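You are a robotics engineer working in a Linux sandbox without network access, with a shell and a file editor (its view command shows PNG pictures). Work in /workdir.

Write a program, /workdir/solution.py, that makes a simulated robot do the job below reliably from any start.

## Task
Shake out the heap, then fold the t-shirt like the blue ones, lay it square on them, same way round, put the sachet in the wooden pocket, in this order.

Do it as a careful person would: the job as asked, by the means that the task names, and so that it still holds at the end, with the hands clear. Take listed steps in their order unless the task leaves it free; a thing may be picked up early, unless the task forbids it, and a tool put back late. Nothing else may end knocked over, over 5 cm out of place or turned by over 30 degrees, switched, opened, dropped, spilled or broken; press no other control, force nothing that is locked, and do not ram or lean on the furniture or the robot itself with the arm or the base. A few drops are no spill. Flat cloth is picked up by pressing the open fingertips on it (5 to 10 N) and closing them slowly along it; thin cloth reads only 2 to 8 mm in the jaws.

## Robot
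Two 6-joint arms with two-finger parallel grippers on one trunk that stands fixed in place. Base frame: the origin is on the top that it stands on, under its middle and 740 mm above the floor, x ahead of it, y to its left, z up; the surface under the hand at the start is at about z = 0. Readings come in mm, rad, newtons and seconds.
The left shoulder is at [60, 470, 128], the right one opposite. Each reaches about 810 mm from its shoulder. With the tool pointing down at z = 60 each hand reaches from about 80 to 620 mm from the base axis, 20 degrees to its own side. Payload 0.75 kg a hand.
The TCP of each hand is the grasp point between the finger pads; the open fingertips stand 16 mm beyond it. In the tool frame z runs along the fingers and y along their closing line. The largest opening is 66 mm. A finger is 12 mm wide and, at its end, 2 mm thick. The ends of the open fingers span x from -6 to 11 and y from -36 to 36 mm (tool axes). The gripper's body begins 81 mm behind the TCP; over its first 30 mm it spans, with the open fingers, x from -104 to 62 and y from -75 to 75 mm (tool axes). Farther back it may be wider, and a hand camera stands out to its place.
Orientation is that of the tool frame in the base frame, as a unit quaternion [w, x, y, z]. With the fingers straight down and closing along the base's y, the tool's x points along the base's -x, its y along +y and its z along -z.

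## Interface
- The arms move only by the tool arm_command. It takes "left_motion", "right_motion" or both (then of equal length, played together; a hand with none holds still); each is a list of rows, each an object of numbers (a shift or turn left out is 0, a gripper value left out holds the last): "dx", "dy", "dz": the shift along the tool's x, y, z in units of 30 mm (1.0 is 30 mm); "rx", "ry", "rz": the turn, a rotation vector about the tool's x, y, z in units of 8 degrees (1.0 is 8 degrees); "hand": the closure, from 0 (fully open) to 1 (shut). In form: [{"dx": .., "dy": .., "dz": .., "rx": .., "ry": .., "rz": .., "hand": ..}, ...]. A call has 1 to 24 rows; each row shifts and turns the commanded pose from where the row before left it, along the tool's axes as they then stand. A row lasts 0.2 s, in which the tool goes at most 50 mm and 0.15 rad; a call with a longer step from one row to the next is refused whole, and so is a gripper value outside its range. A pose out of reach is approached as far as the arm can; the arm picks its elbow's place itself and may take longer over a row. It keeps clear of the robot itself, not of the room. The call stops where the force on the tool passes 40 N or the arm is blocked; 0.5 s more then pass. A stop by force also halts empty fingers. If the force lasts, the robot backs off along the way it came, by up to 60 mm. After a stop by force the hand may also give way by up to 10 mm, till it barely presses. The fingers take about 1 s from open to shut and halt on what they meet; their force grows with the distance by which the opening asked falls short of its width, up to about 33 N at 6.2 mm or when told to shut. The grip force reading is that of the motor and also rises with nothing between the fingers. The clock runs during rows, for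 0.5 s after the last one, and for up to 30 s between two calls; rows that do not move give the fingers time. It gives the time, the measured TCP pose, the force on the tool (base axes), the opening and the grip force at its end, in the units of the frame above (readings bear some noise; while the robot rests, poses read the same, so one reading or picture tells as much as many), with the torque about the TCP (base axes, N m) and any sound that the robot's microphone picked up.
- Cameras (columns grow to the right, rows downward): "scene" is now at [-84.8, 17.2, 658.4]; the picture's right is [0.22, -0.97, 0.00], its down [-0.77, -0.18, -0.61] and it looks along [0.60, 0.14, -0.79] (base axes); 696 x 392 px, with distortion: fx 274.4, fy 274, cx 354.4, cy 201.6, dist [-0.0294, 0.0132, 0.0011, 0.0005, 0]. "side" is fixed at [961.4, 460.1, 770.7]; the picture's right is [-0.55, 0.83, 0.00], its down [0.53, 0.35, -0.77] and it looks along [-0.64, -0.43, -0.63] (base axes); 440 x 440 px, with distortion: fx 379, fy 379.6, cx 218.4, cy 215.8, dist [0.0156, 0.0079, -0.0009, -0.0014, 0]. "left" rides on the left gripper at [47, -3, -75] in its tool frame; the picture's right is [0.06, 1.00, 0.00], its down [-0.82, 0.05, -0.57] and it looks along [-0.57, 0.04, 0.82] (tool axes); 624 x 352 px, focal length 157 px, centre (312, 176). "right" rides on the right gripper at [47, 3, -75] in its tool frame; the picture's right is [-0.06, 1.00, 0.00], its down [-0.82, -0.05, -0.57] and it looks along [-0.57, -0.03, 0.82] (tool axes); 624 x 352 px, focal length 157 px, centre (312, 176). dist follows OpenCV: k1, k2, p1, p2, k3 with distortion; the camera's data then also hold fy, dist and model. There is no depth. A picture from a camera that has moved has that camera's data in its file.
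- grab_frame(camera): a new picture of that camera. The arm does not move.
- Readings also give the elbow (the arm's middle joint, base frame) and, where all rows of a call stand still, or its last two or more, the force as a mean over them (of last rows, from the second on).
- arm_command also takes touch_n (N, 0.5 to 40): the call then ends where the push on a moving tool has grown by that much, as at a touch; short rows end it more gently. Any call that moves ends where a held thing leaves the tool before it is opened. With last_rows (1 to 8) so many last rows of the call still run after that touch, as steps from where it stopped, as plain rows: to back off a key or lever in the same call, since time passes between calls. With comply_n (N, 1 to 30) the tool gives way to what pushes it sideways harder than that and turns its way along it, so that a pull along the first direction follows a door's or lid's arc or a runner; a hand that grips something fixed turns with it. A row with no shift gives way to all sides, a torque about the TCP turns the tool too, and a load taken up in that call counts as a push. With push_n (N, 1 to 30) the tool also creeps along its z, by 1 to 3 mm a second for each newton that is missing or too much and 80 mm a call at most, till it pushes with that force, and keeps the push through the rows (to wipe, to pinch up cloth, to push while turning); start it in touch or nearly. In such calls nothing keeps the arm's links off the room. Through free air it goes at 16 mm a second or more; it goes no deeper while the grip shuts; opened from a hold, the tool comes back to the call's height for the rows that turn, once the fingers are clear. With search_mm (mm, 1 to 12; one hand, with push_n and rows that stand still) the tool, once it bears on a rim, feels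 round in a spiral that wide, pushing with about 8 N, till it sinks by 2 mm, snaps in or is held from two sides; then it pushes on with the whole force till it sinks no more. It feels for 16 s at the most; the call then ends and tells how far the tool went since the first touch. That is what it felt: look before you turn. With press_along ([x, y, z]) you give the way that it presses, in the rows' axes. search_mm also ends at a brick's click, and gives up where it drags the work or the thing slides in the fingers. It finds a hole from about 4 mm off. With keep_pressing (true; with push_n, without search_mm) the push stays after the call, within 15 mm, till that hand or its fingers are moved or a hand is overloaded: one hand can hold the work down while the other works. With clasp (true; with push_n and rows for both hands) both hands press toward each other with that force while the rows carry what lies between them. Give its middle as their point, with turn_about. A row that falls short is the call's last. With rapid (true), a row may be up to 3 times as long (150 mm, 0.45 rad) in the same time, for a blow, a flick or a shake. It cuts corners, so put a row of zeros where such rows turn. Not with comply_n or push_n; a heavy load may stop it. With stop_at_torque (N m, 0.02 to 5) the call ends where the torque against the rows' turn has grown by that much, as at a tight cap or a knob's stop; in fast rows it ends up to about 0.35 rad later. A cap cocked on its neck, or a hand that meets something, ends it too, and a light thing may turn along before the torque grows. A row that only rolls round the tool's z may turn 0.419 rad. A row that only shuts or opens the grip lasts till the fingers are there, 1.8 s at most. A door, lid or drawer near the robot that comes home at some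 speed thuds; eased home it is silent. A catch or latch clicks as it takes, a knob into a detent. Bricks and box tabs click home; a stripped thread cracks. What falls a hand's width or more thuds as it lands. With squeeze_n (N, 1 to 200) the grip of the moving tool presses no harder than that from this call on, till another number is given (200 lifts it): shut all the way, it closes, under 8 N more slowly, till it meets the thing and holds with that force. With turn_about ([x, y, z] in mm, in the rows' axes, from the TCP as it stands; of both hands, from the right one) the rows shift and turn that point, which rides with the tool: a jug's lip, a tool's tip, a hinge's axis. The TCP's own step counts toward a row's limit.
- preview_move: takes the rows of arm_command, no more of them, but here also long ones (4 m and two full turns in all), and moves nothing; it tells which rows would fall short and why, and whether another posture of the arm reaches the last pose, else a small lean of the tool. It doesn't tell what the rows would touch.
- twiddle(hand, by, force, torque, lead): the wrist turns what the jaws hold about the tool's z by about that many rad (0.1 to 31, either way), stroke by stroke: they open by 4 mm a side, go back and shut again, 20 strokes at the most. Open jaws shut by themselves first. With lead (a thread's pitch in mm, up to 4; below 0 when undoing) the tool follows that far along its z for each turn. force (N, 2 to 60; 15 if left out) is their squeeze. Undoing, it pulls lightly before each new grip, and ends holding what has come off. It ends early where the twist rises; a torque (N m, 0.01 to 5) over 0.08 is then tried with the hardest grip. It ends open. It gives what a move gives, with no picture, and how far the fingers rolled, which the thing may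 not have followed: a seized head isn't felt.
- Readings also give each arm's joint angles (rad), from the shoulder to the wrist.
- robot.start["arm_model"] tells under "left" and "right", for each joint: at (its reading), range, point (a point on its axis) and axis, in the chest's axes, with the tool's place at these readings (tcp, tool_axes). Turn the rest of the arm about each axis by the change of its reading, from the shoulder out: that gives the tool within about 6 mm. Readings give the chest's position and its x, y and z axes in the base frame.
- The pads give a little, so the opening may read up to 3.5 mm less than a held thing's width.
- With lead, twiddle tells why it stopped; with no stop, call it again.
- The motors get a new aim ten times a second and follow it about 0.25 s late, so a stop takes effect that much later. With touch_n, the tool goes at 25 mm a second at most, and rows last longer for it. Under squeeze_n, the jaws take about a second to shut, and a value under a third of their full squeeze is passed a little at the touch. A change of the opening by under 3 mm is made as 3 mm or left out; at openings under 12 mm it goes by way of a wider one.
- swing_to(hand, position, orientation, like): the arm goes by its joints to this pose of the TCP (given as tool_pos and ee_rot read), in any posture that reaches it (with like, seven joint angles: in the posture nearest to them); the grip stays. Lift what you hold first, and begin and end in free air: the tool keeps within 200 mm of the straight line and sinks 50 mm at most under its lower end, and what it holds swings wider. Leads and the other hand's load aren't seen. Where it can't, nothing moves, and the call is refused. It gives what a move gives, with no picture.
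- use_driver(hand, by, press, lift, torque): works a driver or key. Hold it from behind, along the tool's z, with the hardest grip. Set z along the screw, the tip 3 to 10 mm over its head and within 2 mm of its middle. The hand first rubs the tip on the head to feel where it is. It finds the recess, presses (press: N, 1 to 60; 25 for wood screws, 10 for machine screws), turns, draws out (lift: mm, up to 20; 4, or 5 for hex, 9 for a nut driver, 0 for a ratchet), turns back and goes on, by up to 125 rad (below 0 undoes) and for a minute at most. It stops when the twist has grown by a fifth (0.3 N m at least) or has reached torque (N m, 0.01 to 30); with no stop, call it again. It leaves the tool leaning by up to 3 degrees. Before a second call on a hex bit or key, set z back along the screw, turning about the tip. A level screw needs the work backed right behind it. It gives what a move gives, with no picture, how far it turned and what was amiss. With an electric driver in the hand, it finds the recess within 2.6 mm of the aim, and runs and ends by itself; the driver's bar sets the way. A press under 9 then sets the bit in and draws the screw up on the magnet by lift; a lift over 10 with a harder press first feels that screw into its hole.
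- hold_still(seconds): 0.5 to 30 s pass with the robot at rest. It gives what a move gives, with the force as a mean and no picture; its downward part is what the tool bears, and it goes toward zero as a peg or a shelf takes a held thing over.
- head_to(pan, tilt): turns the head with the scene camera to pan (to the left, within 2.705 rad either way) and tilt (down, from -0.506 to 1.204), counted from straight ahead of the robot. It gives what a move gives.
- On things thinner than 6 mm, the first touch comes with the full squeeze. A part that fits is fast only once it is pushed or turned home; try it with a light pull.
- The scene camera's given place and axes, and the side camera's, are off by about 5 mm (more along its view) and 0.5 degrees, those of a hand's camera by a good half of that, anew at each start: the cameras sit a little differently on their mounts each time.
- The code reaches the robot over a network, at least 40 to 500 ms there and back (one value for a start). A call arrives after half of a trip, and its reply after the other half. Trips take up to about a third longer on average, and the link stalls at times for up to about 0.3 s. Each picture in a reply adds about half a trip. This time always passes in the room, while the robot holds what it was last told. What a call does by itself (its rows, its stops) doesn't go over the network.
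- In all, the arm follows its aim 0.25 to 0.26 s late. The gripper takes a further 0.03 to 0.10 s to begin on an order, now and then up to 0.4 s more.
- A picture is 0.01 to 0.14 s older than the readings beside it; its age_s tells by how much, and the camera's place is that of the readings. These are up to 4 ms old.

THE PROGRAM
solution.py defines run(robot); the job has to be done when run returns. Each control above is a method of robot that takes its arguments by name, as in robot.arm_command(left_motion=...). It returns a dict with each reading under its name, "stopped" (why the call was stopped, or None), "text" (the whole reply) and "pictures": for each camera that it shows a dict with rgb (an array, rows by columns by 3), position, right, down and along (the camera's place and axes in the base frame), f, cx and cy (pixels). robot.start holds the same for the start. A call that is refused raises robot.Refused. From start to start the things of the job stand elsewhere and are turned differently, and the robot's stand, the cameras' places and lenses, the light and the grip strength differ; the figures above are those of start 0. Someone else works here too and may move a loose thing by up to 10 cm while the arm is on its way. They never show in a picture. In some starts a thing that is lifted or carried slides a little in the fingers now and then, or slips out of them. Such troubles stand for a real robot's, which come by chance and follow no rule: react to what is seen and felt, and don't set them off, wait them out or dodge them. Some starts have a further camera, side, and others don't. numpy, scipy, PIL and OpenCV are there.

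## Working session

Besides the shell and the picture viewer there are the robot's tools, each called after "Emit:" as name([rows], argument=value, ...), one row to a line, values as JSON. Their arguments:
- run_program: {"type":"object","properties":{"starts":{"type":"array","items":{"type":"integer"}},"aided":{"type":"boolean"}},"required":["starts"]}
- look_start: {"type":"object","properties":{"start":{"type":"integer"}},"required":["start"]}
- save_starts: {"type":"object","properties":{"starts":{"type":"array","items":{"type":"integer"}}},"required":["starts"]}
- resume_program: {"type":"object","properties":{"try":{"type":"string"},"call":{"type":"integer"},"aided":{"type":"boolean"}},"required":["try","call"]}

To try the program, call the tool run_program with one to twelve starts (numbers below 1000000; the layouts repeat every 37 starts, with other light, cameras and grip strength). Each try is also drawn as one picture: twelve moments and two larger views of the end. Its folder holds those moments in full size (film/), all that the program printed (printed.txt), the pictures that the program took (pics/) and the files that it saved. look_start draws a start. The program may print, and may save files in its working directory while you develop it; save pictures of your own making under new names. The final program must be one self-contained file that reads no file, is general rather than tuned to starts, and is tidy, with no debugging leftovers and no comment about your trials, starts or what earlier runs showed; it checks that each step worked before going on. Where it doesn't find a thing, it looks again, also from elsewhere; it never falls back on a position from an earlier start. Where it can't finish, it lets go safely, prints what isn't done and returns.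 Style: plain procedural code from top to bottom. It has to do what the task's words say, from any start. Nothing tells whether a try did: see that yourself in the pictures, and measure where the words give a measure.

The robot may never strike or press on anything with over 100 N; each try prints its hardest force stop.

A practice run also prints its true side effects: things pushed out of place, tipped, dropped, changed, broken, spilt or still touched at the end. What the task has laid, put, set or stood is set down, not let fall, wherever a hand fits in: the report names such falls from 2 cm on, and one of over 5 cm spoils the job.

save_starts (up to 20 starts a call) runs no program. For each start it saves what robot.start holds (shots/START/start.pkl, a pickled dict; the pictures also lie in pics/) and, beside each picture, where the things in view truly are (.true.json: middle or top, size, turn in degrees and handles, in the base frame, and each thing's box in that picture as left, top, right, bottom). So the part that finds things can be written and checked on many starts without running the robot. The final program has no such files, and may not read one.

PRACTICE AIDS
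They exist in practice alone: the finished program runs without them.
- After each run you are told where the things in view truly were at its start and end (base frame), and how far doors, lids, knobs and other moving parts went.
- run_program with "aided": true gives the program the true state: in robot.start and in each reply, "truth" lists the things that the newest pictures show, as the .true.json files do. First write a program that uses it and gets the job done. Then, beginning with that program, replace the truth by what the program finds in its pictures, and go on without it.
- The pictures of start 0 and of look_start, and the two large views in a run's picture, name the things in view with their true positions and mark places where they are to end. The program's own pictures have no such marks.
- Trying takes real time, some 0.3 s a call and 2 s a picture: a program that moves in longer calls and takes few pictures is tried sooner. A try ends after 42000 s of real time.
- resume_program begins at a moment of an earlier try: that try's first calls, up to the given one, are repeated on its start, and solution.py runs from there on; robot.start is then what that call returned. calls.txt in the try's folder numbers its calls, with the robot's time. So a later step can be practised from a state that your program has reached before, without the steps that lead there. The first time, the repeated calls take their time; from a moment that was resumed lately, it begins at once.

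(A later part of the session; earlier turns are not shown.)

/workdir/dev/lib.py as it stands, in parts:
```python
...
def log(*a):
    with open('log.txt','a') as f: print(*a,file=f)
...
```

View /workdir/view/m.png

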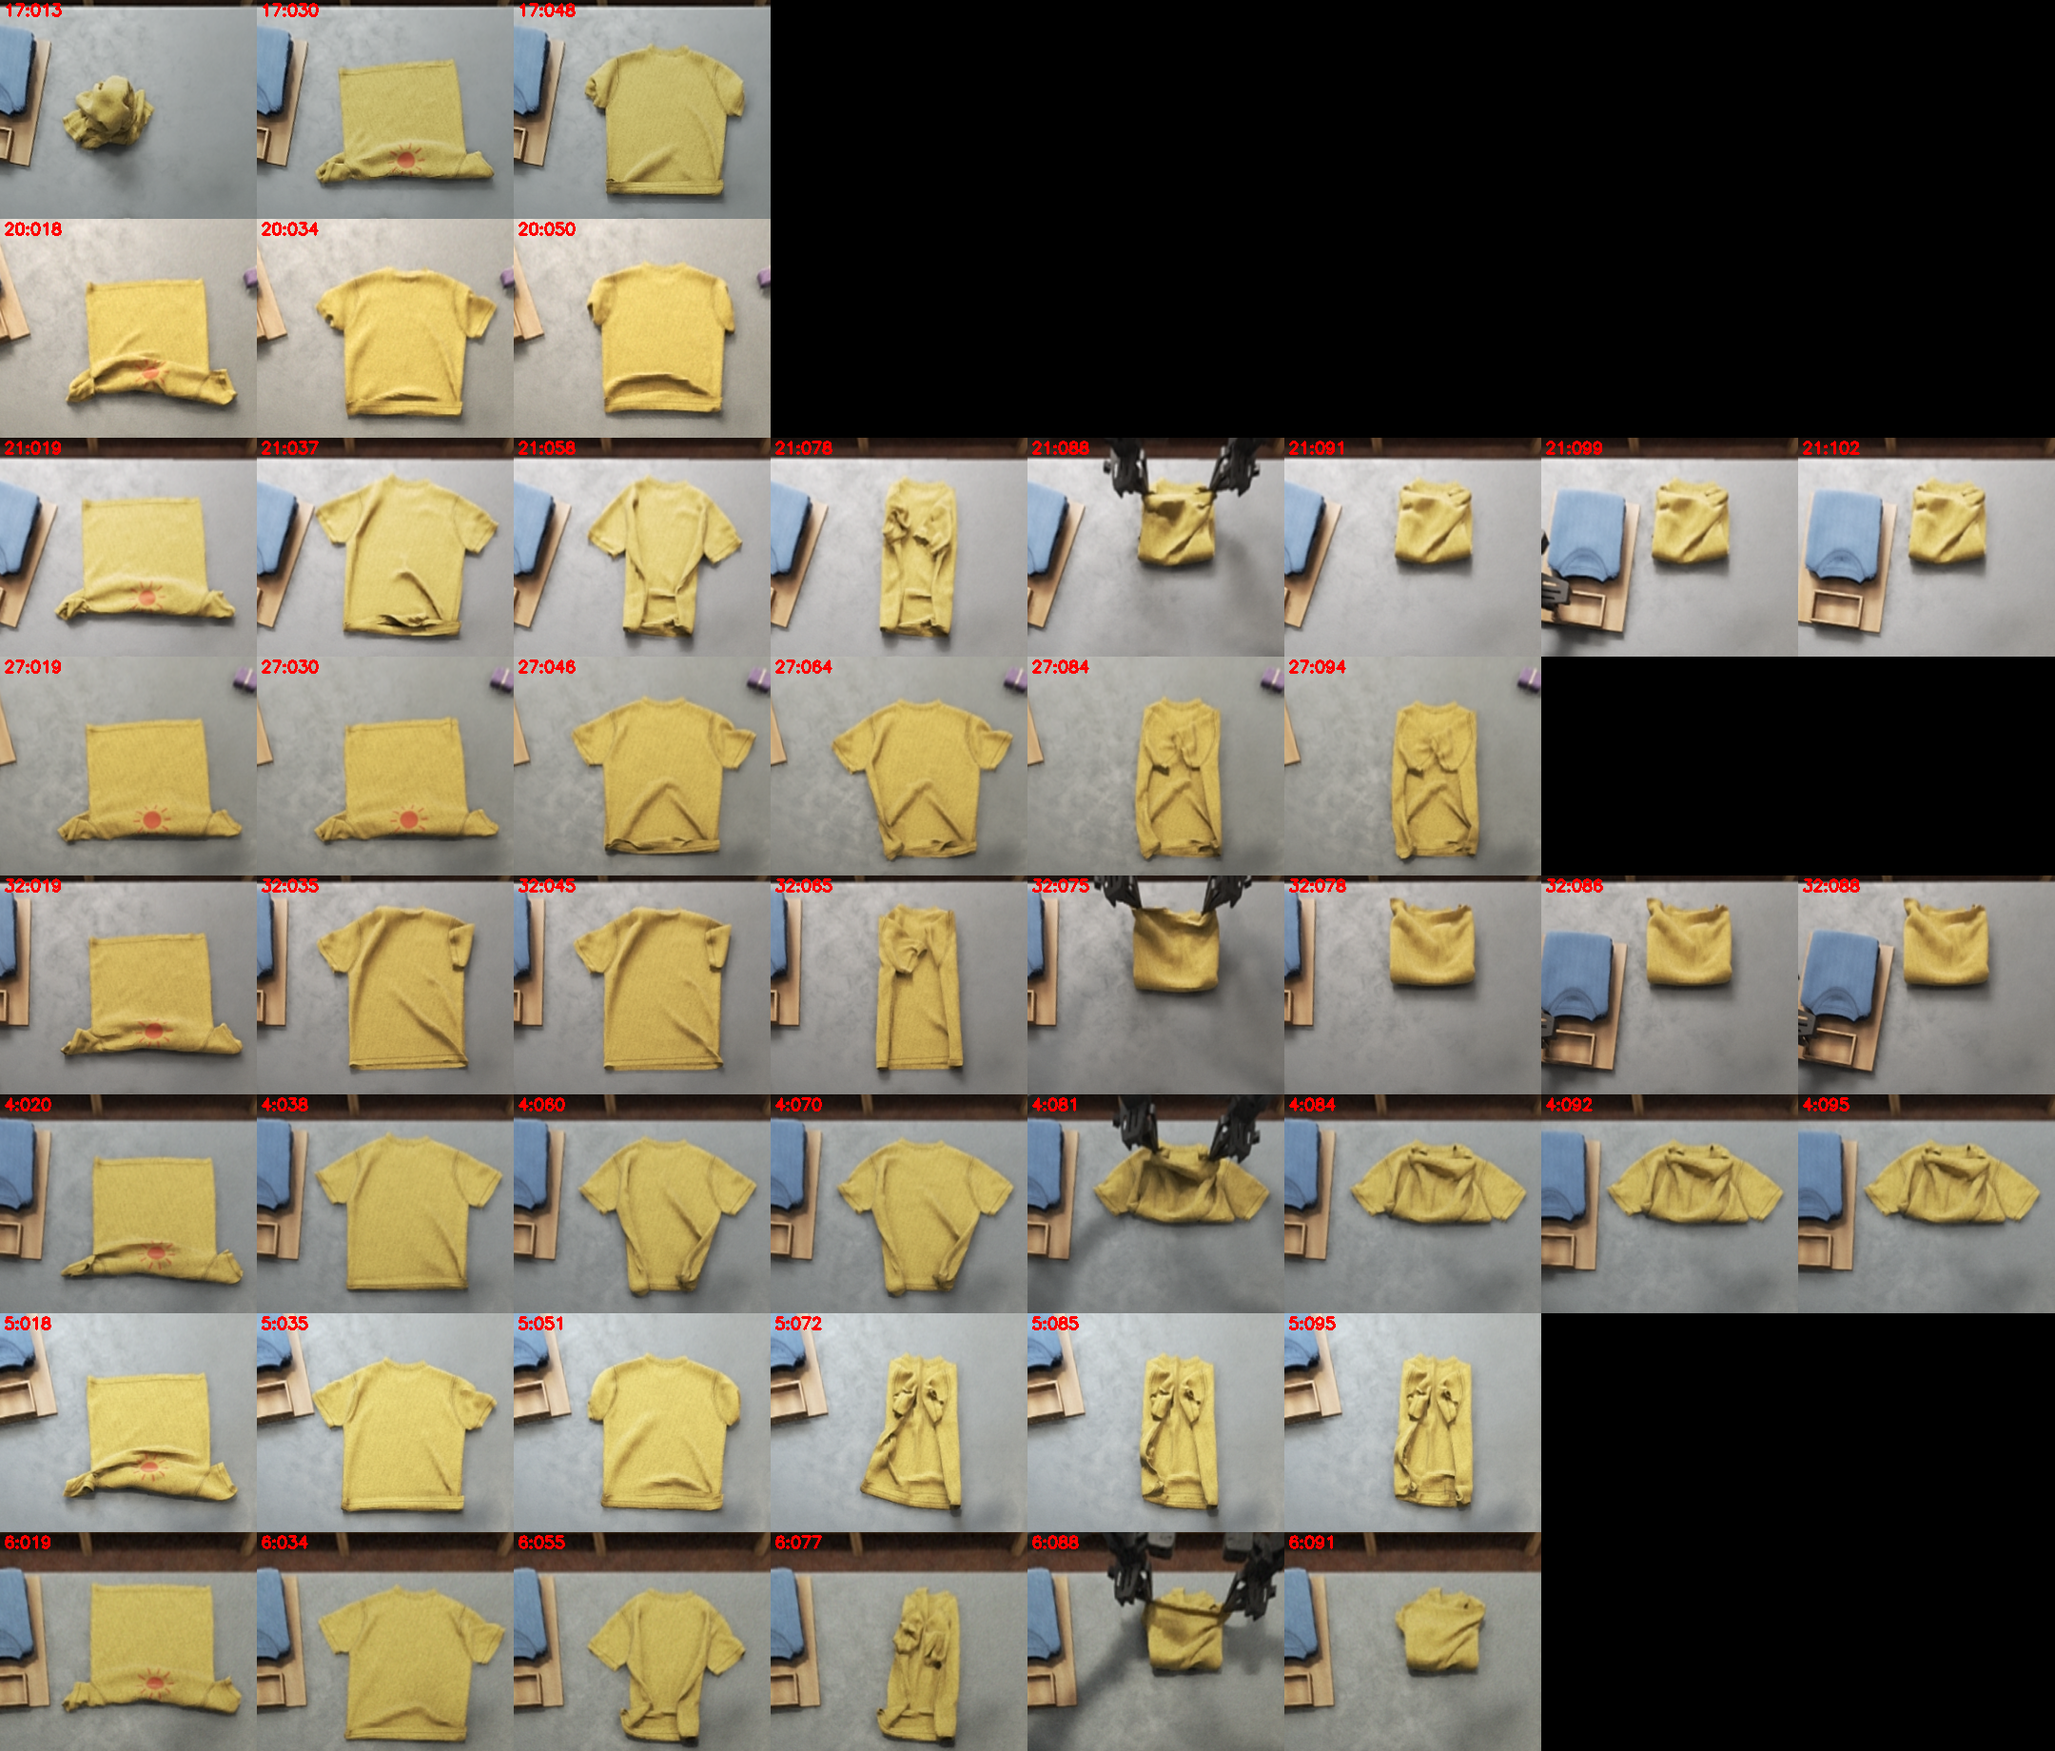

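```bash
cd /workdir; grep -n "push_n" dev/*.py | cut -c1-200; cat > dev/ps.py <<'E'
import re,sys,glob,numpy as np
for r in sys.argv[1:]:
    L=open(r+'/log.txt').read().splitlines(); cur=None; D={}
    for l in L:
        m=re.match(r'\[(\w+)\] t=([\d.]+)',l)
        if m: cur=m.group(1); t=m.group(2); continue
        m=re.match(r'\s+([lr]) p=\[(.*?)\] err=\[(.*?)\] ang=.*F=\[(.*?)\] w=([\d.]+) g=([-\d.]+)',l)
        if m:
            h=m.group(1); p=np.array(m.group(2).split(),float); e=np.array(m.group(3).split(),float); F=np.array(m.group(4).split(','),float)
            if cur=='down': D[h]=(p,e,F)
            if cur=='pinch':
                p0,e0,F0=D[h]; rr=np.hypot(p[0]-60,p[1]-(470 if h=='l' else -470))
                print(f"{r[-7:]} {t:>6} {h} r={rr:4.0f} down z={p0[2]:5.1f} e={e0[2]:5.1f} F={F0[2]:5.1f} | shut z={p[2]:5.1f} dz={p[2]-p0[2]:5.1f} e={e[2]:5.1f} F={F[2]:5.1f} w={m.group(5)} g={m.group(6)}",'MISS' if float(m.group(5))<0.7 else '')
E
python3 dev/ps.py runs/013* | sort -k1,1 -k3,3 -s
```

```text
dev/e1.py:12:        grip(0.4,[h],n=8,push_n=7); show('press')
dev/e1.py:13:        grip(1.0,[h],n=8,push_n=7); show('pinch')
_start4   15.9 l r= 406 down z= 20.5 e=  8.4 F=  2.7 | shut z= 20.2 dz= -0.3 e= 12.8 F= 14.4 w=3.8 g=8.1 
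_start4   43.4 l r= 571 down z= 19.9 e=  8.4 F=  2.4 | shut z= 17.7 dz= -2.2 e= 13.1 F=  8.0 w=6.1 g=5.7 
_start4   70.1 l r= 399 down z= 21.4 e=  7.6 F=  2.7 | shut z= 18.9 dz= -2.5 e=  9.6 F=  8.4 w=2.3 g=32.0 
_start4   92.7 l r= 499 down z= 21.0 e=  8.6 F=  2.0 | shut z= 17.7 dz= -3.3 e= 11.9 F=  9.2 w=1.5 g=32.2 
_start4  108.1 l r= 453 down z= 25.9 e= 12.9 F=  8.4 | shut z= 25.1 dz= -0.8 e= 10.4 F=  7.6 w=3.0 g=7.2 
_start4  135.3 l r= 451 down z= 24.1 e=  9.4 F=  2.0 | shut z= 17.1 dz= -7.0 e=  8.4 F=  6.5 w=1.1 g=32.0 
_start4   15.9 r r= 534 down z= 22.2 e= 11.7 F=  6.0 | shut z= 22.3 dz=  0.1 e= 13.3 F=  9.1 w=2.3 g=31.8 
_start4   43.4 r r= 489 down z= 19.6 e=  7.0 F=  1.7 | shut z= 17.9 dz= -1.7 e= 12.1 F=  9.2 w=3.4 g=7.0 
_start4   70.1 r r= 295 down z= 22.9 e=  7.7 F=  2.2 | shut z= 19.4 dz= -3.5 e=  7.9 F= 13.1 w=5.3 g=6.5 
_start4   92.7 r r= 405 down z= 21.8 e=  8.2 F=  1.7 | shut z= 17.7 dz= -4.1 e=  9.8 F=  8.2 w=0.0 g=25.2 MISS
_start4  108.1 r r= 373 down z= 26.5 e= 12.4 F= 10.2 | shut z= 27.0 dz=  0.5 e=  9.7 F=  7.4 w=3.8 g=31.9 
_start4  135.3 r r= 356 down z= 24.9 e=  9.0 F=  2.9 | shut z= 17.9 dz= -7.0 e=  5.9 F=  4.2 w=1.5 g=32.1 
_start5   12.6 l r= 486 down z= 21.0 e=  9.9 F=  5.1 | shut z= 20.3 dz= -0.7 e= 11.7 F=  9.8 w=2.9 g=30.6 
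_start5   39.9 l r= 564 down z= 19.3 e=  7.7 F=  2.9 | shut z= 16.8 dz= -2.5 e= 11.2 F=  6.3 w=2.3 g=31.4 
_start5   63.3 l r= 388 down z= 20.3 e=  6.4 F=  2.4 | shut z= 19.0 dz= -1.3 e=  9.7 F= 11.7 w=2.6 g=31.0 
_start5   87.0 l r= 516 down z= 20.8 e=  8.6 F=  2.6 | shut z= 17.7 dz= -3.1 e= 11.5 F=  6.4 w=2.2 g=31.0 
_start5  112.3 l r= 426 down z= 21.1 e=  7.7 F=  2.5 | shut z= 17.6 dz= -3.5 e=  9.2 F=  8.4 w=2.3 g=30.9 
_start5  127.2 l r= 472 down z= 23.8 e= 11.1 F=  5.8 | shut z= 21.9 dz= -1.9 e= 10.7 F=  7.7 w=0.0 g=22.1 MISS
_start5   12.6 r r= 663 down z= 22.0 e= 13.8 F= 16.9 | shut z= 21.9 dz= -0.1 e=  7.7 F=  7.9 w=2.3 g=31.0 
_start5   39.9 r r= 495 down z= 16.6 e=  4.2 F= 13.5 | shut z= 17.4 dz=  0.8 e= -1.0 F=  2.9 w=2.5 g=30.9 
_start5   63.3 r r= 294 down z= 16.9 e=  1.7 F= 12.7 | shut z= 16.8 dz= -0.1 e= -2.7 F=  6.9 w=2.9 g=31.6 
_start5   87.0 r r= 411 down z= 18.1 e=  4.6 F=  8.4 | shut z= 17.9 dz= -0.2 e=  2.8 F=  7.4 w=2.0 g=31.4 
_start5  127.2 r r= 344 down z= 23.1 e=  8.6 F= 22.1 | shut z= 22.2 dz= -0.9 e=  1.7 F= 12.0 w=2.0 g=31.0 
_start6   12.7 l r= 374 down z= 19.7 e=  7.2 F= 10.4 | shut z= 18.7 dz= -1.0 e=  2.7 F=  1.7 w=2.1 g=33.6 
_start6   37.3 l r= 570 down z= 20.4 e=  8.9 F=  8.1 | shut z= 20.6 dz=  0.2 e=  7.5 F=  2.5 w=2.4 g=32.3 
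_start6   59.0 l r= 400 down z= 20.8 e=  7.1 F=  2.6 | shut z= 20.0 dz= -0.8 e= 10.9 F= 11.3 w=2.1 g=33.1 
_start6   89.2 l r= 498 down z= 20.6 e=  8.1 F=  2.9 | shut z= 20.2 dz= -0.4 e= 13.1 F=  9.8 w=1.8 g=33.0 
_start6  116.2 l r= 424 down z= 22.5 e=  9.1 F=  3.7 | shut z= 22.7 dz=  0.2 e= 13.1 F= 10.6 w=1.8 g=33.1 
_start6   12.7 r r= 516 down z= 19.0 e=  8.3 F=  2.4 | shut z= 17.9 dz= -1.1 e= 13.6 F= 10.1 w=2.4 g=32.8 
_start6   37.3 r r= 487 down z= 20.2 e=  7.6 F=  2.4 | shut z= 18.0 dz= -2.2 e= 11.3 F=  7.6 w=2.1 g=33.0 
_start6   59.0 r r= 278 down z= 21.4 e=  6.1 F=  2.7 | shut z= 18.3 dz= -3.1 e=  6.1 F=  8.6 w=2.1 g=33.1 
_start6   89.2 r r= 375 down z= 21.9 e=  7.8 F=  2.1 | shut z= 18.4 dz= -3.5 e=  9.2 F=  8.6 w=3.3 g=11.8 
_start6  116.2 r r= 330 down z= 22.8 e=  8.2 F=  5.8 | shut z= 21.9 dz= -0.9 e=  8.4 F=  7.4 w=3.6 g=33.4 
start17   14.6 l r= 403 down z= 20.7 e=  8.5 F=  3.3 | shut z= 19.3 dz= -1.4 e= 11.2 F=  9.2 w=3.2 g=24.1 
start17   29.7 l r= 400 down z= 20.4 e=  8.2 F=  2.5 | shut z= 19.0 dz= -1.4 e= 11.6 F= 10.9 w=3.6 g=24.0 
start17   56.1 l r= 528 down z= 19.8 e=  7.7 F=  2.7 | shut z= 15.9 dz= -3.9 e=  9.8 F=  7.1 w=2.3 g=23.8 
start17   14.6 r r= 496 down z= 21.2 e= 10.3 F= 14.0 | shut z= 20.3 dz= -0.9 e=  3.4 F=  1.6 w=0.0 g=18.8 MISS
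start17   29.7 r r= 499 down z= 21.1 e= 10.2 F= 13.0 | shut z= 21.7 dz=  0.6 e=  4.8 F=  3.4 w=3.2 g=24.1 
start17   56.1 r r= 507 down z= 18.4 e=  6.1 F=  2.0 | shut z= 16.6 dz= -1.8 e= 11.0 F=  8.5 w=2.5 g=23.6 
start20   12.1 l r= 422 down z= 20.4 e=  8.5 F=  3.9 | shut z= 19.1 dz= -1.3 e= 10.7 F=  9.3 w=2.9 g=33.2 
start20   33.3 l r= 547 down z= 19.3 e=  7.5 F=  4.5 | shut z= 19.0 dz= -0.3 e= 10.8 F=  5.5 w=2.1 g=32.8 
start20   54.6 l r= 386 down z= 21.1 e=  7.1 F=  2.5 | shut z= 19.1 dz= -2.0 e=  9.6 F= 11.4 w=2.3 g=32.5 
start20   12.1 r r= 702 down z= 15.8 e= 10.8 F=  2.1 | shut z= 15.2 dz= -0.6 e= 19.5 F=  7.5 w=2.3 g=33.4 
start20   33.3 r r= 497 down z= 19.3 e=  6.9 F=  1.3 | shut z= 17.3 dz= -2.0 e= 12.4 F=  9.2 w=2.5 g=33.1 
start20   54.6 r r= 283 down z= 21.7 e=  6.4 F=  2.5 | shut z= 18.6 dz= -3.1 e=  6.6 F= 10.9 w=2.5 g=32.4 
start21   13.3 l r= 393 down z= 22.6 e= 10.3 F=  3.6 | shut z= 21.3 dz= -1.3 e= 12.6 F=  9.7 w=3.2 g=23.9 
start21   41.4 l r= 547 down z= 20.8 e=  9.0 F=  2.7 | shut z= 18.8 dz= -2.0 e= 13.2 F=  7.9 w=2.4 g=23.4 
start21   68.5 l r= 429 down z= 22.8 e=  9.4 F=  2.1 | shut z= 19.2 dz= -3.6 e= 11.3 F=  9.5 w=2.2 g=24.2 
start21   98.3 l r= 526 down z= 22.3 e= 10.2 F=  2.7 | shut z= 19.1 dz= -3.2 e= 13.0 F=  7.7 w=1.9 g=24.1 
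start21  124.0 l r= 444 down z= 25.9 e= 12.8 F=  5.0 | shut z= 24.4 dz= -1.5 e= 13.7 F= 10.4 w=2.7 g=23.9 
start21  155.9 l r= 517 down z= 24.9 e= 11.1 F=  4.1 | shut z= 24.1 dz= -0.8 e= 14.2 F=  9.4 w=3.8 g=23.9 
start21   13.3 r r= 537 down z= 20.2 e=  9.8 F=  3.7 | shut z= 20.1 dz= -0.1 e= 14.5 F=  8.7 w=2.7 g=24.2 
start21   41.4 r r= 498 down z= 19.3 e=  6.9 F=  1.4 | shut z= 17.9 dz= -1.4 e= 12.8 F= 10.5 w=2.7 g=17.3 
start21   68.5 r r= 318 down z= 23.3 e=  8.5 F=  2.1 | shut z= 18.6 dz= -4.7 e=  7.8 F=  5.5 w=2.2 g=24.0 
start21   98.3 r r= 412 down z= 21.5 e=  7.9 F=  1.9 | shut z= 17.7 dz= -3.8 e=  9.7 F=  8.9 w=2.2 g=24.1 
start21  124.0 r r= 348 down z= 23.7 e=  9.3 F=  8.9 | shut z= 22.9 dz= -0.8 e=  6.7 F=  5.6 w=2.4 g=23.4 
start21  155.9 r r= 424 down z= 24.1 e=  9.0 F=  3.3 | shut z= 21.7 dz= -2.4 e= 10.7 F=  9.9 w=3.0 g=23.6 
start27   12.7 l r= 455 down z= 20.7 e=  9.2 F=  5.6 | shut z= 20.7 dz=  0.0 e= 10.9 F=  8.8 w=2.9 g=33.5 
start27   36.3 l r= 542 down z= 18.6 e=  6.7 F=  2.1 | shut z= 17.4 dz= -1.2 e= 12.5 F=  8.6 w=2.1 g=33.1 
start27   48.0 l r= 547 down z= 18.5 e=  6.7 F=  2.4 | shut z= 17.4 dz= -1.1 e= 12.2 F=  8.7 w=2.4 g=33.3 
start27   70.1 l r= 392 down z= 18.4 e=  4.5 F=  2.6 | shut z= 16.9 dz= -1.5 e=  7.6 F= 11.0 w=1.9 g=32.8 
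start27   91.6 l r= 476 down z= 17.9 e=  5.2 F= 10.0 | shut z= 18.1 dz=  0.2 e=  1.6 F=  6.6 w=1.2 g=33.4 
start27  118.1 l r= 446 down z= 19.9 e=  6.8 F= 10.8 | shut z= 19.8 dz= -0.1 e=  2.1 F=  7.0 w=2.2 g=32.8 
start27   12.7 r r= 714 down z= 20.8 e= 15.9 F= 12.8 | shut z= 21.2 dz=  0.4 e= 10.3 F= 11.2 w=2.5 g=32.7 
start27   36.3 r r= 485 down z= 17.9 e=  5.3 F= 12.1 | shut z= 18.0 dz=  0.1 e= -0.6 F=  1.3 w=0.0 g=25.4 MISS
start27   48.0 r r= 490 down z= 17.7 e=  5.2 F= 14.6 | shut z= 18.1 dz=  0.4 e= -0.4 F=  1.9 w=2.2 g=33.4 
start27   70.1 r r= 289 down z= 19.7 e=  4.5 F= 15.3 | shut z= 20.0 dz=  0.3 e= -1.2 F=  7.7 w=1.5 g=32.3 
start27   91.6 r r= 388 down z= 18.3 e=  4.4 F=  3.1 | shut z= 17.8 dz= -0.5 e=  8.0 F= 12.7 w=1.1 g=33.1 
start27  118.1 r r= 342 down z= 25.6 e= 11.1 F= 16.5 | shut z= 25.3 dz= -0.3 e=  4.8 F=  7.5 w=0.0 g=26.1 MISS
start32   11.8 l r= 483 down z= 17.9 e=  6.8 F=  1.6 | shut z= 17.0 dz= -0.9 e= 12.9 F= 10.1 w=2.2 g=24.2 
start32   34.0 l r= 551 down z= 17.0 e=  6.0 F=  2.5 | shut z= 14.9 dz= -2.1 e= 10.5 F= 10.4 w=1.9 g=23.8 
start32   55.4 l r= 403 down z= 20.1 e=  6.4 F=  2.0 | shut z= 14.9 dz= -5.2 e=  6.5 F=  5.2 w=0.0 g=19.1 MISS
start32   65.9 l r= 488 down z= 19.7 e=  7.2 F=  1.8 | shut z= 16.1 dz= -3.6 e= 10.3 F=  6.1 w=1.9 g=24.0 
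start32   90.3 l r= 438 down z= 19.6 e=  6.3 F=  2.1 | shut z= 16.9 dz= -2.7 e=  9.4 F=  7.8 w=2.8 g=23.5 
start32  122.6 l r= 530 down z= 21.7 e=  8.0 F=  2.0 | shut z= 18.4 dz= -3.3 e= 11.6 F=  6.4 w=4.3 g=24.4 
start32   11.8 r r= 577 down z= 24.4 e= 14.5 F= 13.4 | shut z= 24.1 dz= -0.3 e=  8.2 F=  5.6 w=2.5 g=24.2 
start32   34.0 r r= 501 down z= 23.1 e= 11.4 F= 12.2 | shut z= 23.4 dz=  0.3 e=  5.7 F=  8.5 w=1.9 g=24.9 
start32   55.4 r r= 305 down z= 21.1 e=  6.1 F=  2.4 | shut z= 18.8 dz= -2.3 e=  7.5 F= 12.6 w=2.2 g=24.7 
start32   65.9 r r= 481 down z= 22.1 e=  9.5 F=  4.9 | shut z= 20.7 dz= -1.4 e= 10.7 F=  8.8 w=2.2 g=23.8 
start32   90.3 r r= 356 down z= 25.5 e= 11.1 F= 13.4 | shut z= 25.9 dz=  0.4 e=  5.5 F=  5.9 w=2.2 g=23.7 
start32  122.6 r r= 461 down z= 25.1 e= 10.5 F=  8.8 | shut z= 26.1 dz=  1.0 e=  9.3 F=  6.2 w=7.8 g=16.5 
```

```bash
cd /workdir; python3 - <<'E'
import cv2,numpy as np,glob
fs=['runs/013_start32/pics/100_side.png','runs/013_start32/pics/105_side.png','runs/013_start32/pics/031_side.png','start0/pics/000_side.png']
ims=[cv2.resize(cv2.imread(f),(900,900),interpolation=cv2.INTER_CUBIC) for f in fs]
cv2.imwrite('view/m.png',np.vstack([np.hstack(ims[:2]),np.hstack(ims[2:])]))
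E
ls runs/013_start32/ runs/013_start32/film
```

```text
runs/013_start32/:
calls.txt
film
film.png
log.txt
pics
printed.txt
solution.py

runs/013_start32/film:
00_0s.png
01_15s.png
02_26s.png
03_45s.png
04_59s.png
05_78s.png
06_90s.png
07_106s.png
08_115s.png
09_132s.png
10_139s.png
11_153s.png
```

View /workdir/view/m.png

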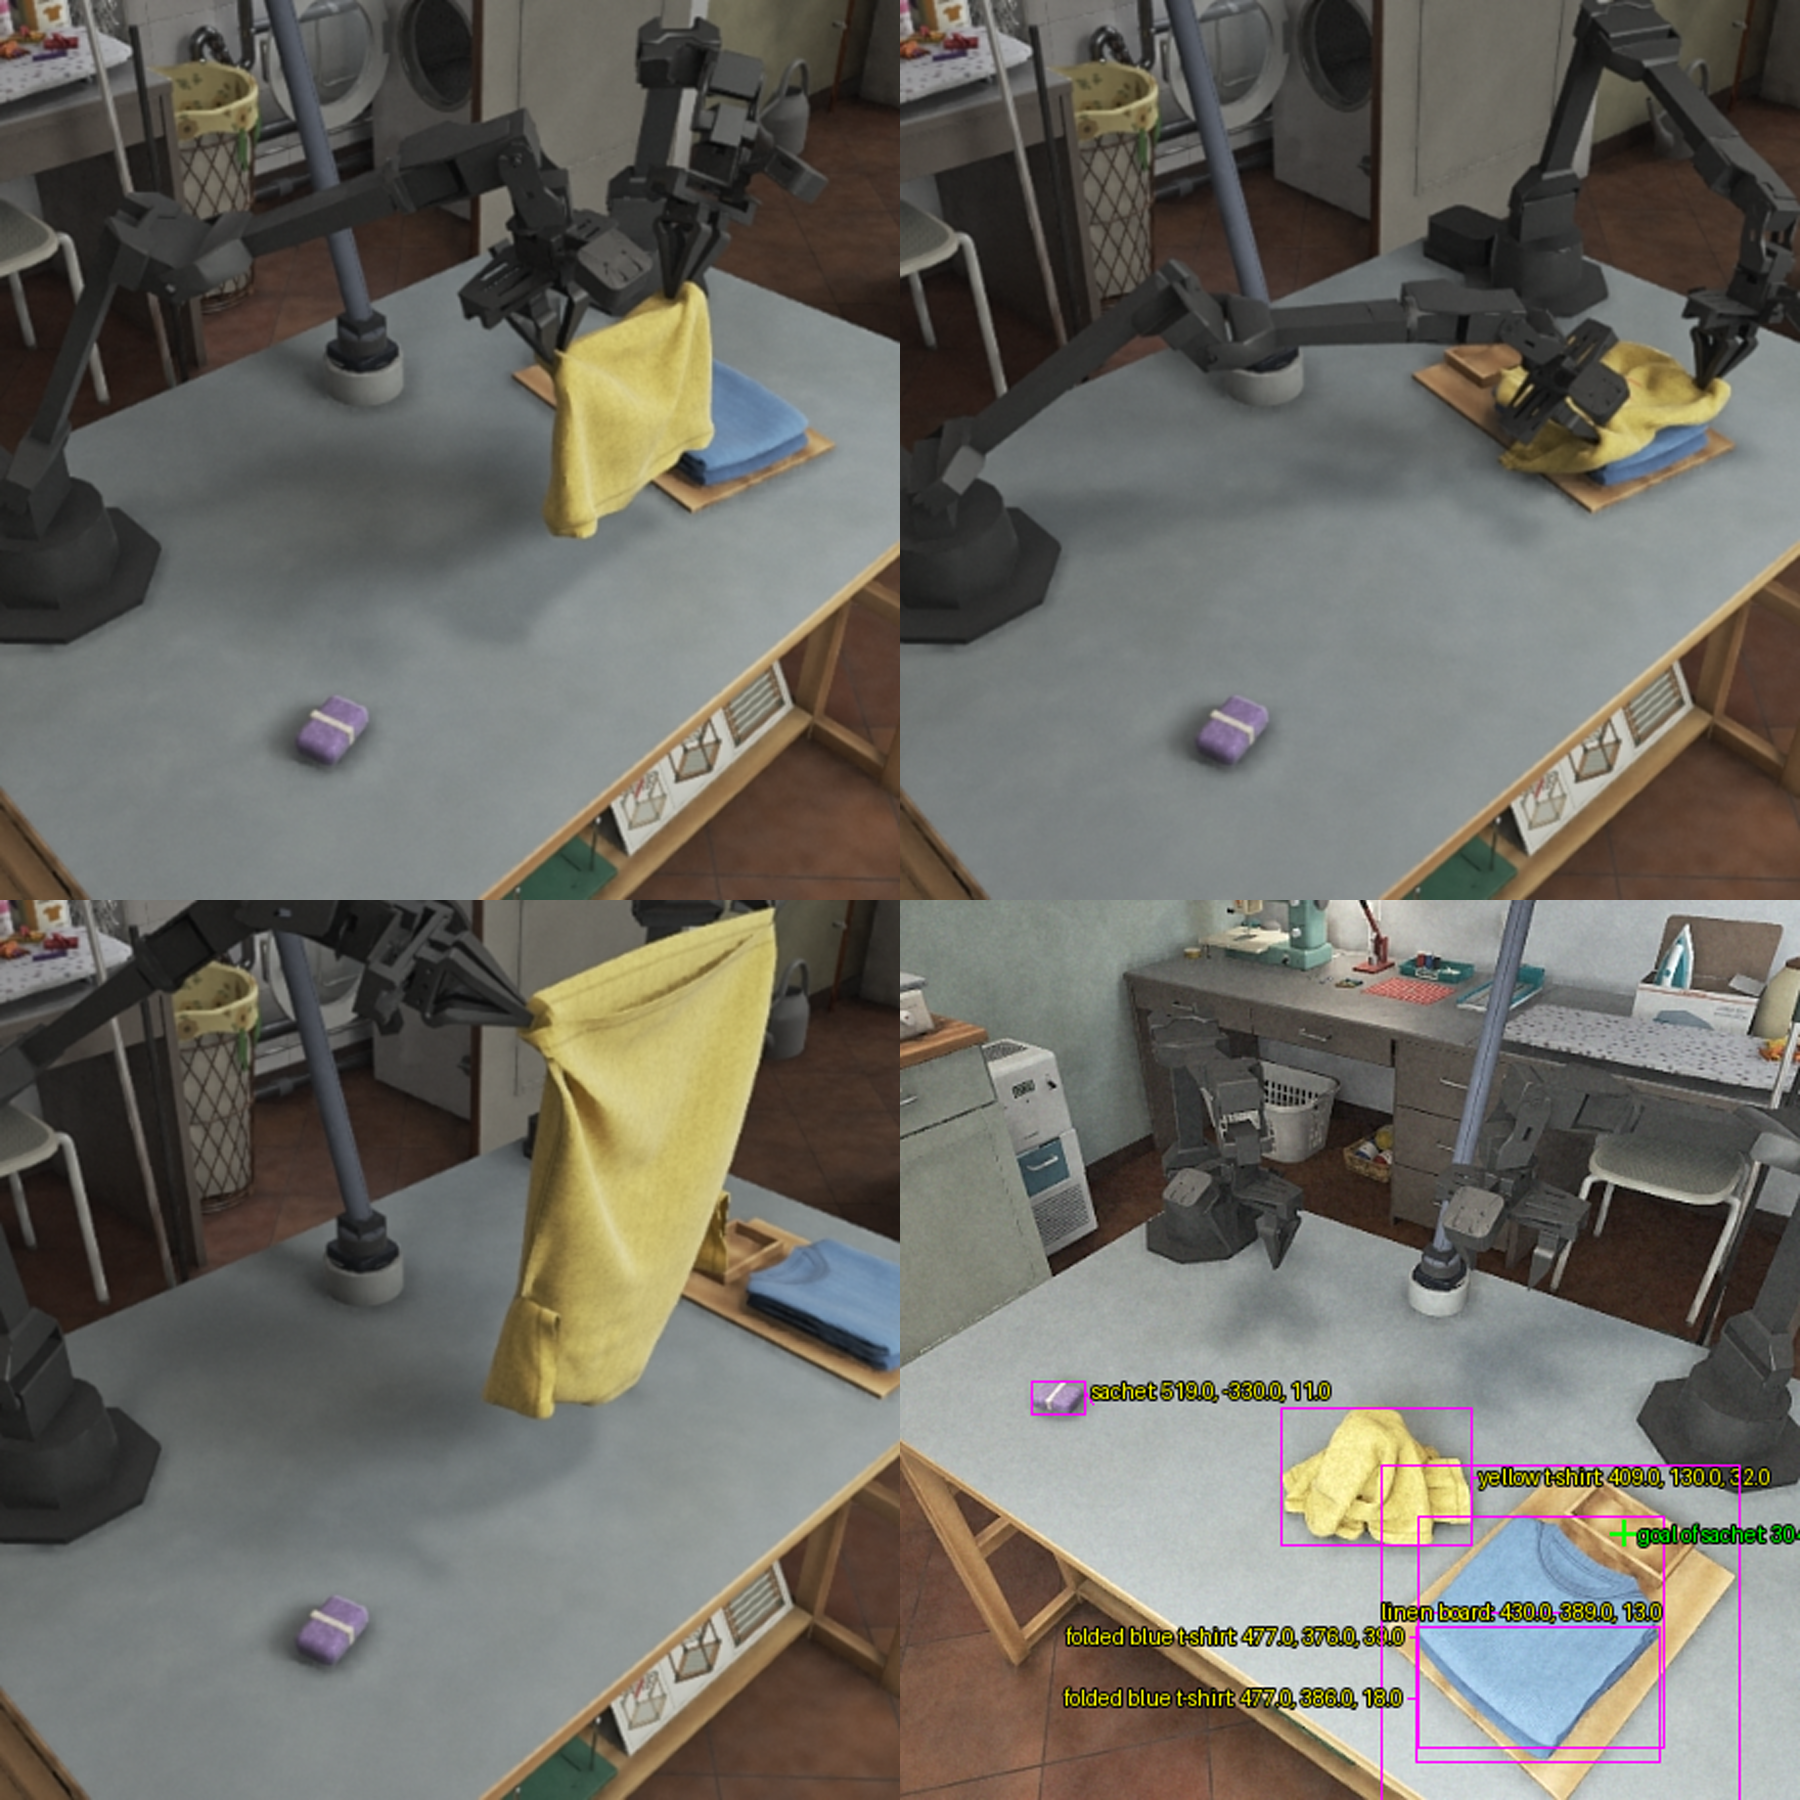

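```bash
cd /workdir; grep -h "STOPPED" runs/*/log.txt | cut -c1-420 | head -20; cat dev/dry4.py dev/fake.py; tail -5 runs/013_start6/calls.txt | cut -c1-300
```

```text
   STOPPED stopped in row 4 (left hand): the force on the tool passed its limit at 43 N (the readings are from after the stop) (hand on the other arm); the commanded pose is now the measured one []
   STOPPED None ['left hand out of reach, approached as far as the arm can: row 2 (row 2: joint 6 at its end (1 is at the shoulder); short by 9.0 mm and 0.0 rad)']
   STOPPED None ["left hand out of reach, approached as far as the arm can: row 3 (row 3: the arm can't take that pose from this posture; short by 13.0 mm and 0.105 rad)"]
   STOPPED stopped in row 4 (left hand): the force on the tool passed its limit at 48 N (the readings are from after the stop) (hand on the other arm); the commanded pose is now the measured one []
   STOPPED stopped in row 4 (left hand): the force on the tool passed its limit at 48 N (the readings are from after the stop) (hand on the other arm); the commanded pose is now the measured one []
   STOPPED None ['left hand out of reach, approached as far as the arm can: row 9 (row 9: joint 6 at its end (1 is at the shoulder); short by 14.0 mm and 0.209 rad)']
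   STOPPED None ['left hand out of reach, approached as far as the arm can: row 1 (row 1: joint 6 at its end (1 is at the shoulder); short by 5.0 mm and 0.035 rad)']
   STOPPED None ['left hand out of reach, approached as far as the arm can: row 1 (row 1: joint 6 at its end (1 is at the shoulder); short by 8.0 mm and 0.07 rad)']
   STOPPED None ['left hand out of reach, approached as far as the arm can: row 1 (row 1: joint 6 at its end (1 is at the shoulder); short by 14.0 mm and 0.105 rad)']
   STOPPED None ['left hand out of reach, approached as far as the arm can: row 1 (row 1: joint 6 at its end (1 is at the shoulder); short by 13.0 mm and 0.105 rad)']
   STOPPED None ['left hand out of reach, approached as far as the arm can: row 1 (row 1: joint 6 at its end (1 is at the shoulder); short by 29.0 mm and 0.244 rad)']
   STOPPED stopped in row 3 (left hand): the force on the tool passed its limit at 54 N (the readings are from after the stop); the commanded pose is now the measured one []
   STOPPED stopped in row 3 (left hand): the force on the tool passed its limit at 48 N (the readings are from after the stop); the commanded pose is now the measured one []
   STOPPED None ['left hand out of reach, approached as far as the arm can: row 19 (row 19: joint 6 at its end (1 is at the shoulder); short by 8.0 mm and 0.122 rad)']
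   STOPPED None ['left hand out of reach, approached as far as the arm can: row 6 (row 6: joint 6 at its end (1 is at the shoulder); short by 21.0 mm and 0.244 rad)']
   STOPPED None ['left hand out of reach, approached as far as the arm can: row 4 (row 4: joint 6 at its end (1 is at the shoulder); short by 4.0 mm and 0.052 rad)']
   STOPPED None ['left hand out of reach, approached as far as the arm can: row 6 (row 6: joint 6 at its end (1 is at the shoulder); short by 20.0 mm and 0.244 rad)']
   STOPPED None ['left hand out of reach, approached as far as the arm can: row 1 (row 1: joint 6 at its end (1 is at the shoulder); short by 6.0 mm and 0.262 rad)']
   STOPPED None ['left hand out of reach, approached as far as the arm can: row 11 (row 11: joint 6 at its end (1 is at the shoulder); short by 13.0 mm and 0.192 rad)']
   STOPPED None ['left hand out of reach, approached as far as the arm can: row 1 (row 1: joint 6 at its end (1 is at the shoulder); short by 9.0 mm and 0.244 rad)']
import sys,glob; sys.path.insert(0,'/workdir/dev')
from fake import *
from tv import load
import cv2
for n in map(int,sys.argv[1:]):
    spec=importlib.util.spec_from_file_location('sol','/workdir/solution.py'); m=importlib.util.module_from_spec(spec); spec.loader.exec_module(m)
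    f=Fake(n); f.st['text']=''; m.show=lambda *t:None; m.log=print; m.begin(f); m.S['bias']={h:np.zeros(2) for h in m.HANDS}; m.V.update(m.VAR.get(n,{})); m.tr=lambda:None; print('=====',n,m.V)
    m.match_view=lambda *a:np.zeros(2); m.edge_along=lambda *a:None; m.board_truth=lambda:None
    cam=load(sorted(glob.glob(f'/workdir/runs/010_start{n}/pics/*_scene.png'))[1]); m.S['table']=m.find_table(cam); home=m.find_board(cam)
    m.go(**{h:m.park_pose(h) for h in m.HANDS}); T=[]
    m.spread_heap(cam,m.find_shirt(cam,m.S['table'])); T.append(f.t)
    def mask(half,x): poly=half+[(a,-b) for a,b in half[::-1]]; return cv2.fillPoly(np.zeros(m.GRID.shape[:2],np.uint8),[m.cells(m.place(np.array(poly,float),x)).round().astype(np.int32)],1)>0
    flat=[(0,158),(248,158),(245,195),(330,230),(385,135),(425,55),(412,0)]
    sh=mask(flat,m.A(470,-55,180)); h=m.find_hem(sh)
    m.lay_from_hem(cam,sh,h[1],h[2]); T.append(f.t)
    x=m.A(130,-55,0); sh=mask(flat,x)
    m.fold_corners(sh,x); T.append(f.t)
    m.fold_sleeves(sh,x); T.append(f.t)
    pk=mask([(196,94),(400,94),(425,55)],x); m.find_shirt=lambda *a:pk
    m.fold_hem(mask([(0,94),(400,94),(425,55)],x),x); T.append(f.t)
    goal=m.work_pose(home,pk); m.find_board=lambda cam,near:near; m.match_board=lambda cam,near:near
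    m.slide_board(home,goal); T.append(f.t); pile=m.pile_on(goal)
    m.on_pile=lambda *a:dict(collar=-114,far=114,near_v=0,far_v=0,width=190)
    m.lay_on_pile(cam,x,pile)
    print('start',n,'times',np.round(T+[f.t]),'calls',f.n)
"""dry run of solution.py on an ideal robot (no cloth): checks row limits, syntax, counts time"""
import sys, pickle, json, numpy as np, importlib.util, copy
from scipy.spatial.transform import Rotation as Rot
class Fake:
    class Refused(Exception): pass
    def __init__(s,n,tr=None):
        s.start=pickle.load(open(f'/workdir/shots/{n}/start.pkl','rb')); s.start['truth']=json.load(open(f'/workdir/shots/{n}/pics/000_scene.true.json'))['things']
        s.st={k:v for k,v in s.start.items() if k!='pictures'}; s.t=0; s.n=0; s.tr=tr
    def rep(s):
        s.n+=1; s.st['time_s']=round(s.t,1); r=copy.deepcopy(s.st); r['pictures']={}; return r
    def arm_command(s,left_motion=None,right_motion=None,**o):
        k=3 if o.get('rapid') else 1; n=0
        if left_motion and right_motion: assert len(left_motion)==len(right_motion)
        for h,rows in (('left',left_motion),('right',right_motion)):
            if not rows: continue
            assert 1<=len(rows)<=24; n=len(rows)
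            p=np.array(s.st[h+'_tool_pos'],float); q=s.st[h+'_ee_rot']; R=Rot.from_quat([*q[1:],q[0]])
            for r in rows:
                d=np.array([r.get(a,0) for a in('dx','dy','dz')])*30; w=np.radians(np.array([r.get(a,0) for a in('rx','ry','rz')])*8)
                assert np.linalg.norm(d)<=50*k+1e-6,(h,d); assert np.linalg.norm(w)<=0.15*k+1e-6 or (abs(w[2])<0.419 and np.linalg.norm(w[:2])+np.linalg.norm(d)<1e-9),(h,w)
                p=p+R.apply(d); R=R*Rot.from_rotvec(w)
                if 'hand' in r: assert 0<=r['hand']<=1; s.st[h+'_gripper_width']=max(5.,66*(1-r['hand']))
            q=R.as_quat(); s.st[h+'_tool_pos']=list(p); s.st[h+'_ee_rot']=[q[3],*q[:3]]
        s.t+=0.2*n+0.7; return s.rep()
    def head_to(s,pan,tilt): s.t+=1.2; return s.rep()
    def hold_still(s,seconds): s.t+=seconds; return s.rep()
    def swing_to(s,hand,position,orientation,like=None):
        s.st[hand+'_tool_pos']=list(position); s.st[hand+'_ee_rot']=list(orientation); s.t+=3; return s.rep()
    def grab_frame(s,camera):
        s.t+=0.4; r={'pictures':{camera:s.start['pictures'][camera]},'stopped':None,'truth':s.st['truth']}; return r
if __name__=='__main__':
    for n in sys.argv[1:]:
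        spec=importlib.util.spec_from_file_location('sol','/workdir/solution.py'); m=importlib.util.module_from_spec(spec); spec.loader.exec_module(m)
        f=Fake(int(n)); m.show=lambda t:None; m.run(f); print('start',n,'time',round(f.t,1),'calls',f.n)
75 125.4 s grab_frame
76 127.8 s arm_command
77 128.0 s grab_frame
78 129.6 s arm_command
79 131.9 s arm_command
```

```bash
cd /workdir; grep -h -A6 "body" runs/*/log.txt runs/*/printed.txt | cut -c1-420 | head -40; grep -c "joint 6" runs/*/log.txt | grep -v ":0"; tail -12 runs/013_start6/log.txt | cut -c1-300; grep -n "meet the robot\|out of reach" runs/*/calls.txt | head
```

```text
   STOPPED None ["left hand out of reach, approached as far as the arm can: row 2 (row 2: the arm would meet the robot's body; short by 4.0 mm and 0.0 rad)"]
[failed] t=129.6 stop=None
    l p=[197.4 374.1  46.1] err=[0. 0. 0.] ang=[0. 0. 0.] F=[0.7, 0.3, 2.8] w=49.8 g=0.1
    r p=[ 195.2 -423.5  277.8] err=[ 0.2 -1.2 -2.2] ang=[0.8 0.3 0.3] F=[0.8, 0.6, -1.0] w=23.4 g=0.1
runs/010_start30/log.txt:1
runs/011_start32/log.txt:6
runs/012_start30/log.txt:8
[pinch] t=116.2 stop=None
    l p=[120.7  50.3  22.7] err=[-1.5 -3.9 13.1] ang=[-1.9 -1.  -0.3] F=[-4.1, 3.4, 10.6] w=1.8 g=33.1
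    r p=[ 106.4 -143.    21.9] err=[-1.1  4.8  8.4] ang=[ 1.5 -0.7  0. ] F=[-1.9, 0.6, 7.4] w=3.6 g=33.4
   hem fold at 177 line 174 move -6
   truth {'centre': [352.0, -76.0, 17.0], 'corners': [[274.0, 15.0, 26.0], [271.0, -166.0, 18.0], [459.0, -156.0, 8.0], [424.0, 41.0, 6.0]], 'top_z': 52.0, 'own_corners': [[423.0, -133.0, 26.0], [418.0, 32.0, 2.0], [372.0, -22.0, 34.0], [350.0, -105.0, 29.0]], 'lies_open': 0.27, 'neck': [472.0, -77.
work pose (np.float64(16.812075096703367), array([190., 250., -15.]), array([685.77427221, 649.99140264]))
== slide 124.6
   board [214.5 327.7   4.3] by hand [211.5 315.7  10.3]
   STOPPED None ["left hand out of reach, approached as far as the arm can: row 2 (row 2: the arm would meet the robot's body; short by 4.0 mm and 0.0 rad)"]
[failed] t=129.6 stop=None
    l p=[197.4 374.1  46.1] err=[0. 0. 0.] ang=[0. 0. 0.] F=[0.7, 0.3, 2.8] w=49.8 g=0.1
    r p=[ 195.2 -423.5  277.8] err=[ 0.2 -1.2 -2.2] ang=[0.8 0.3 0.3] F=[0.8, 0.6, -1.0] w=23.4 g=0.1
```

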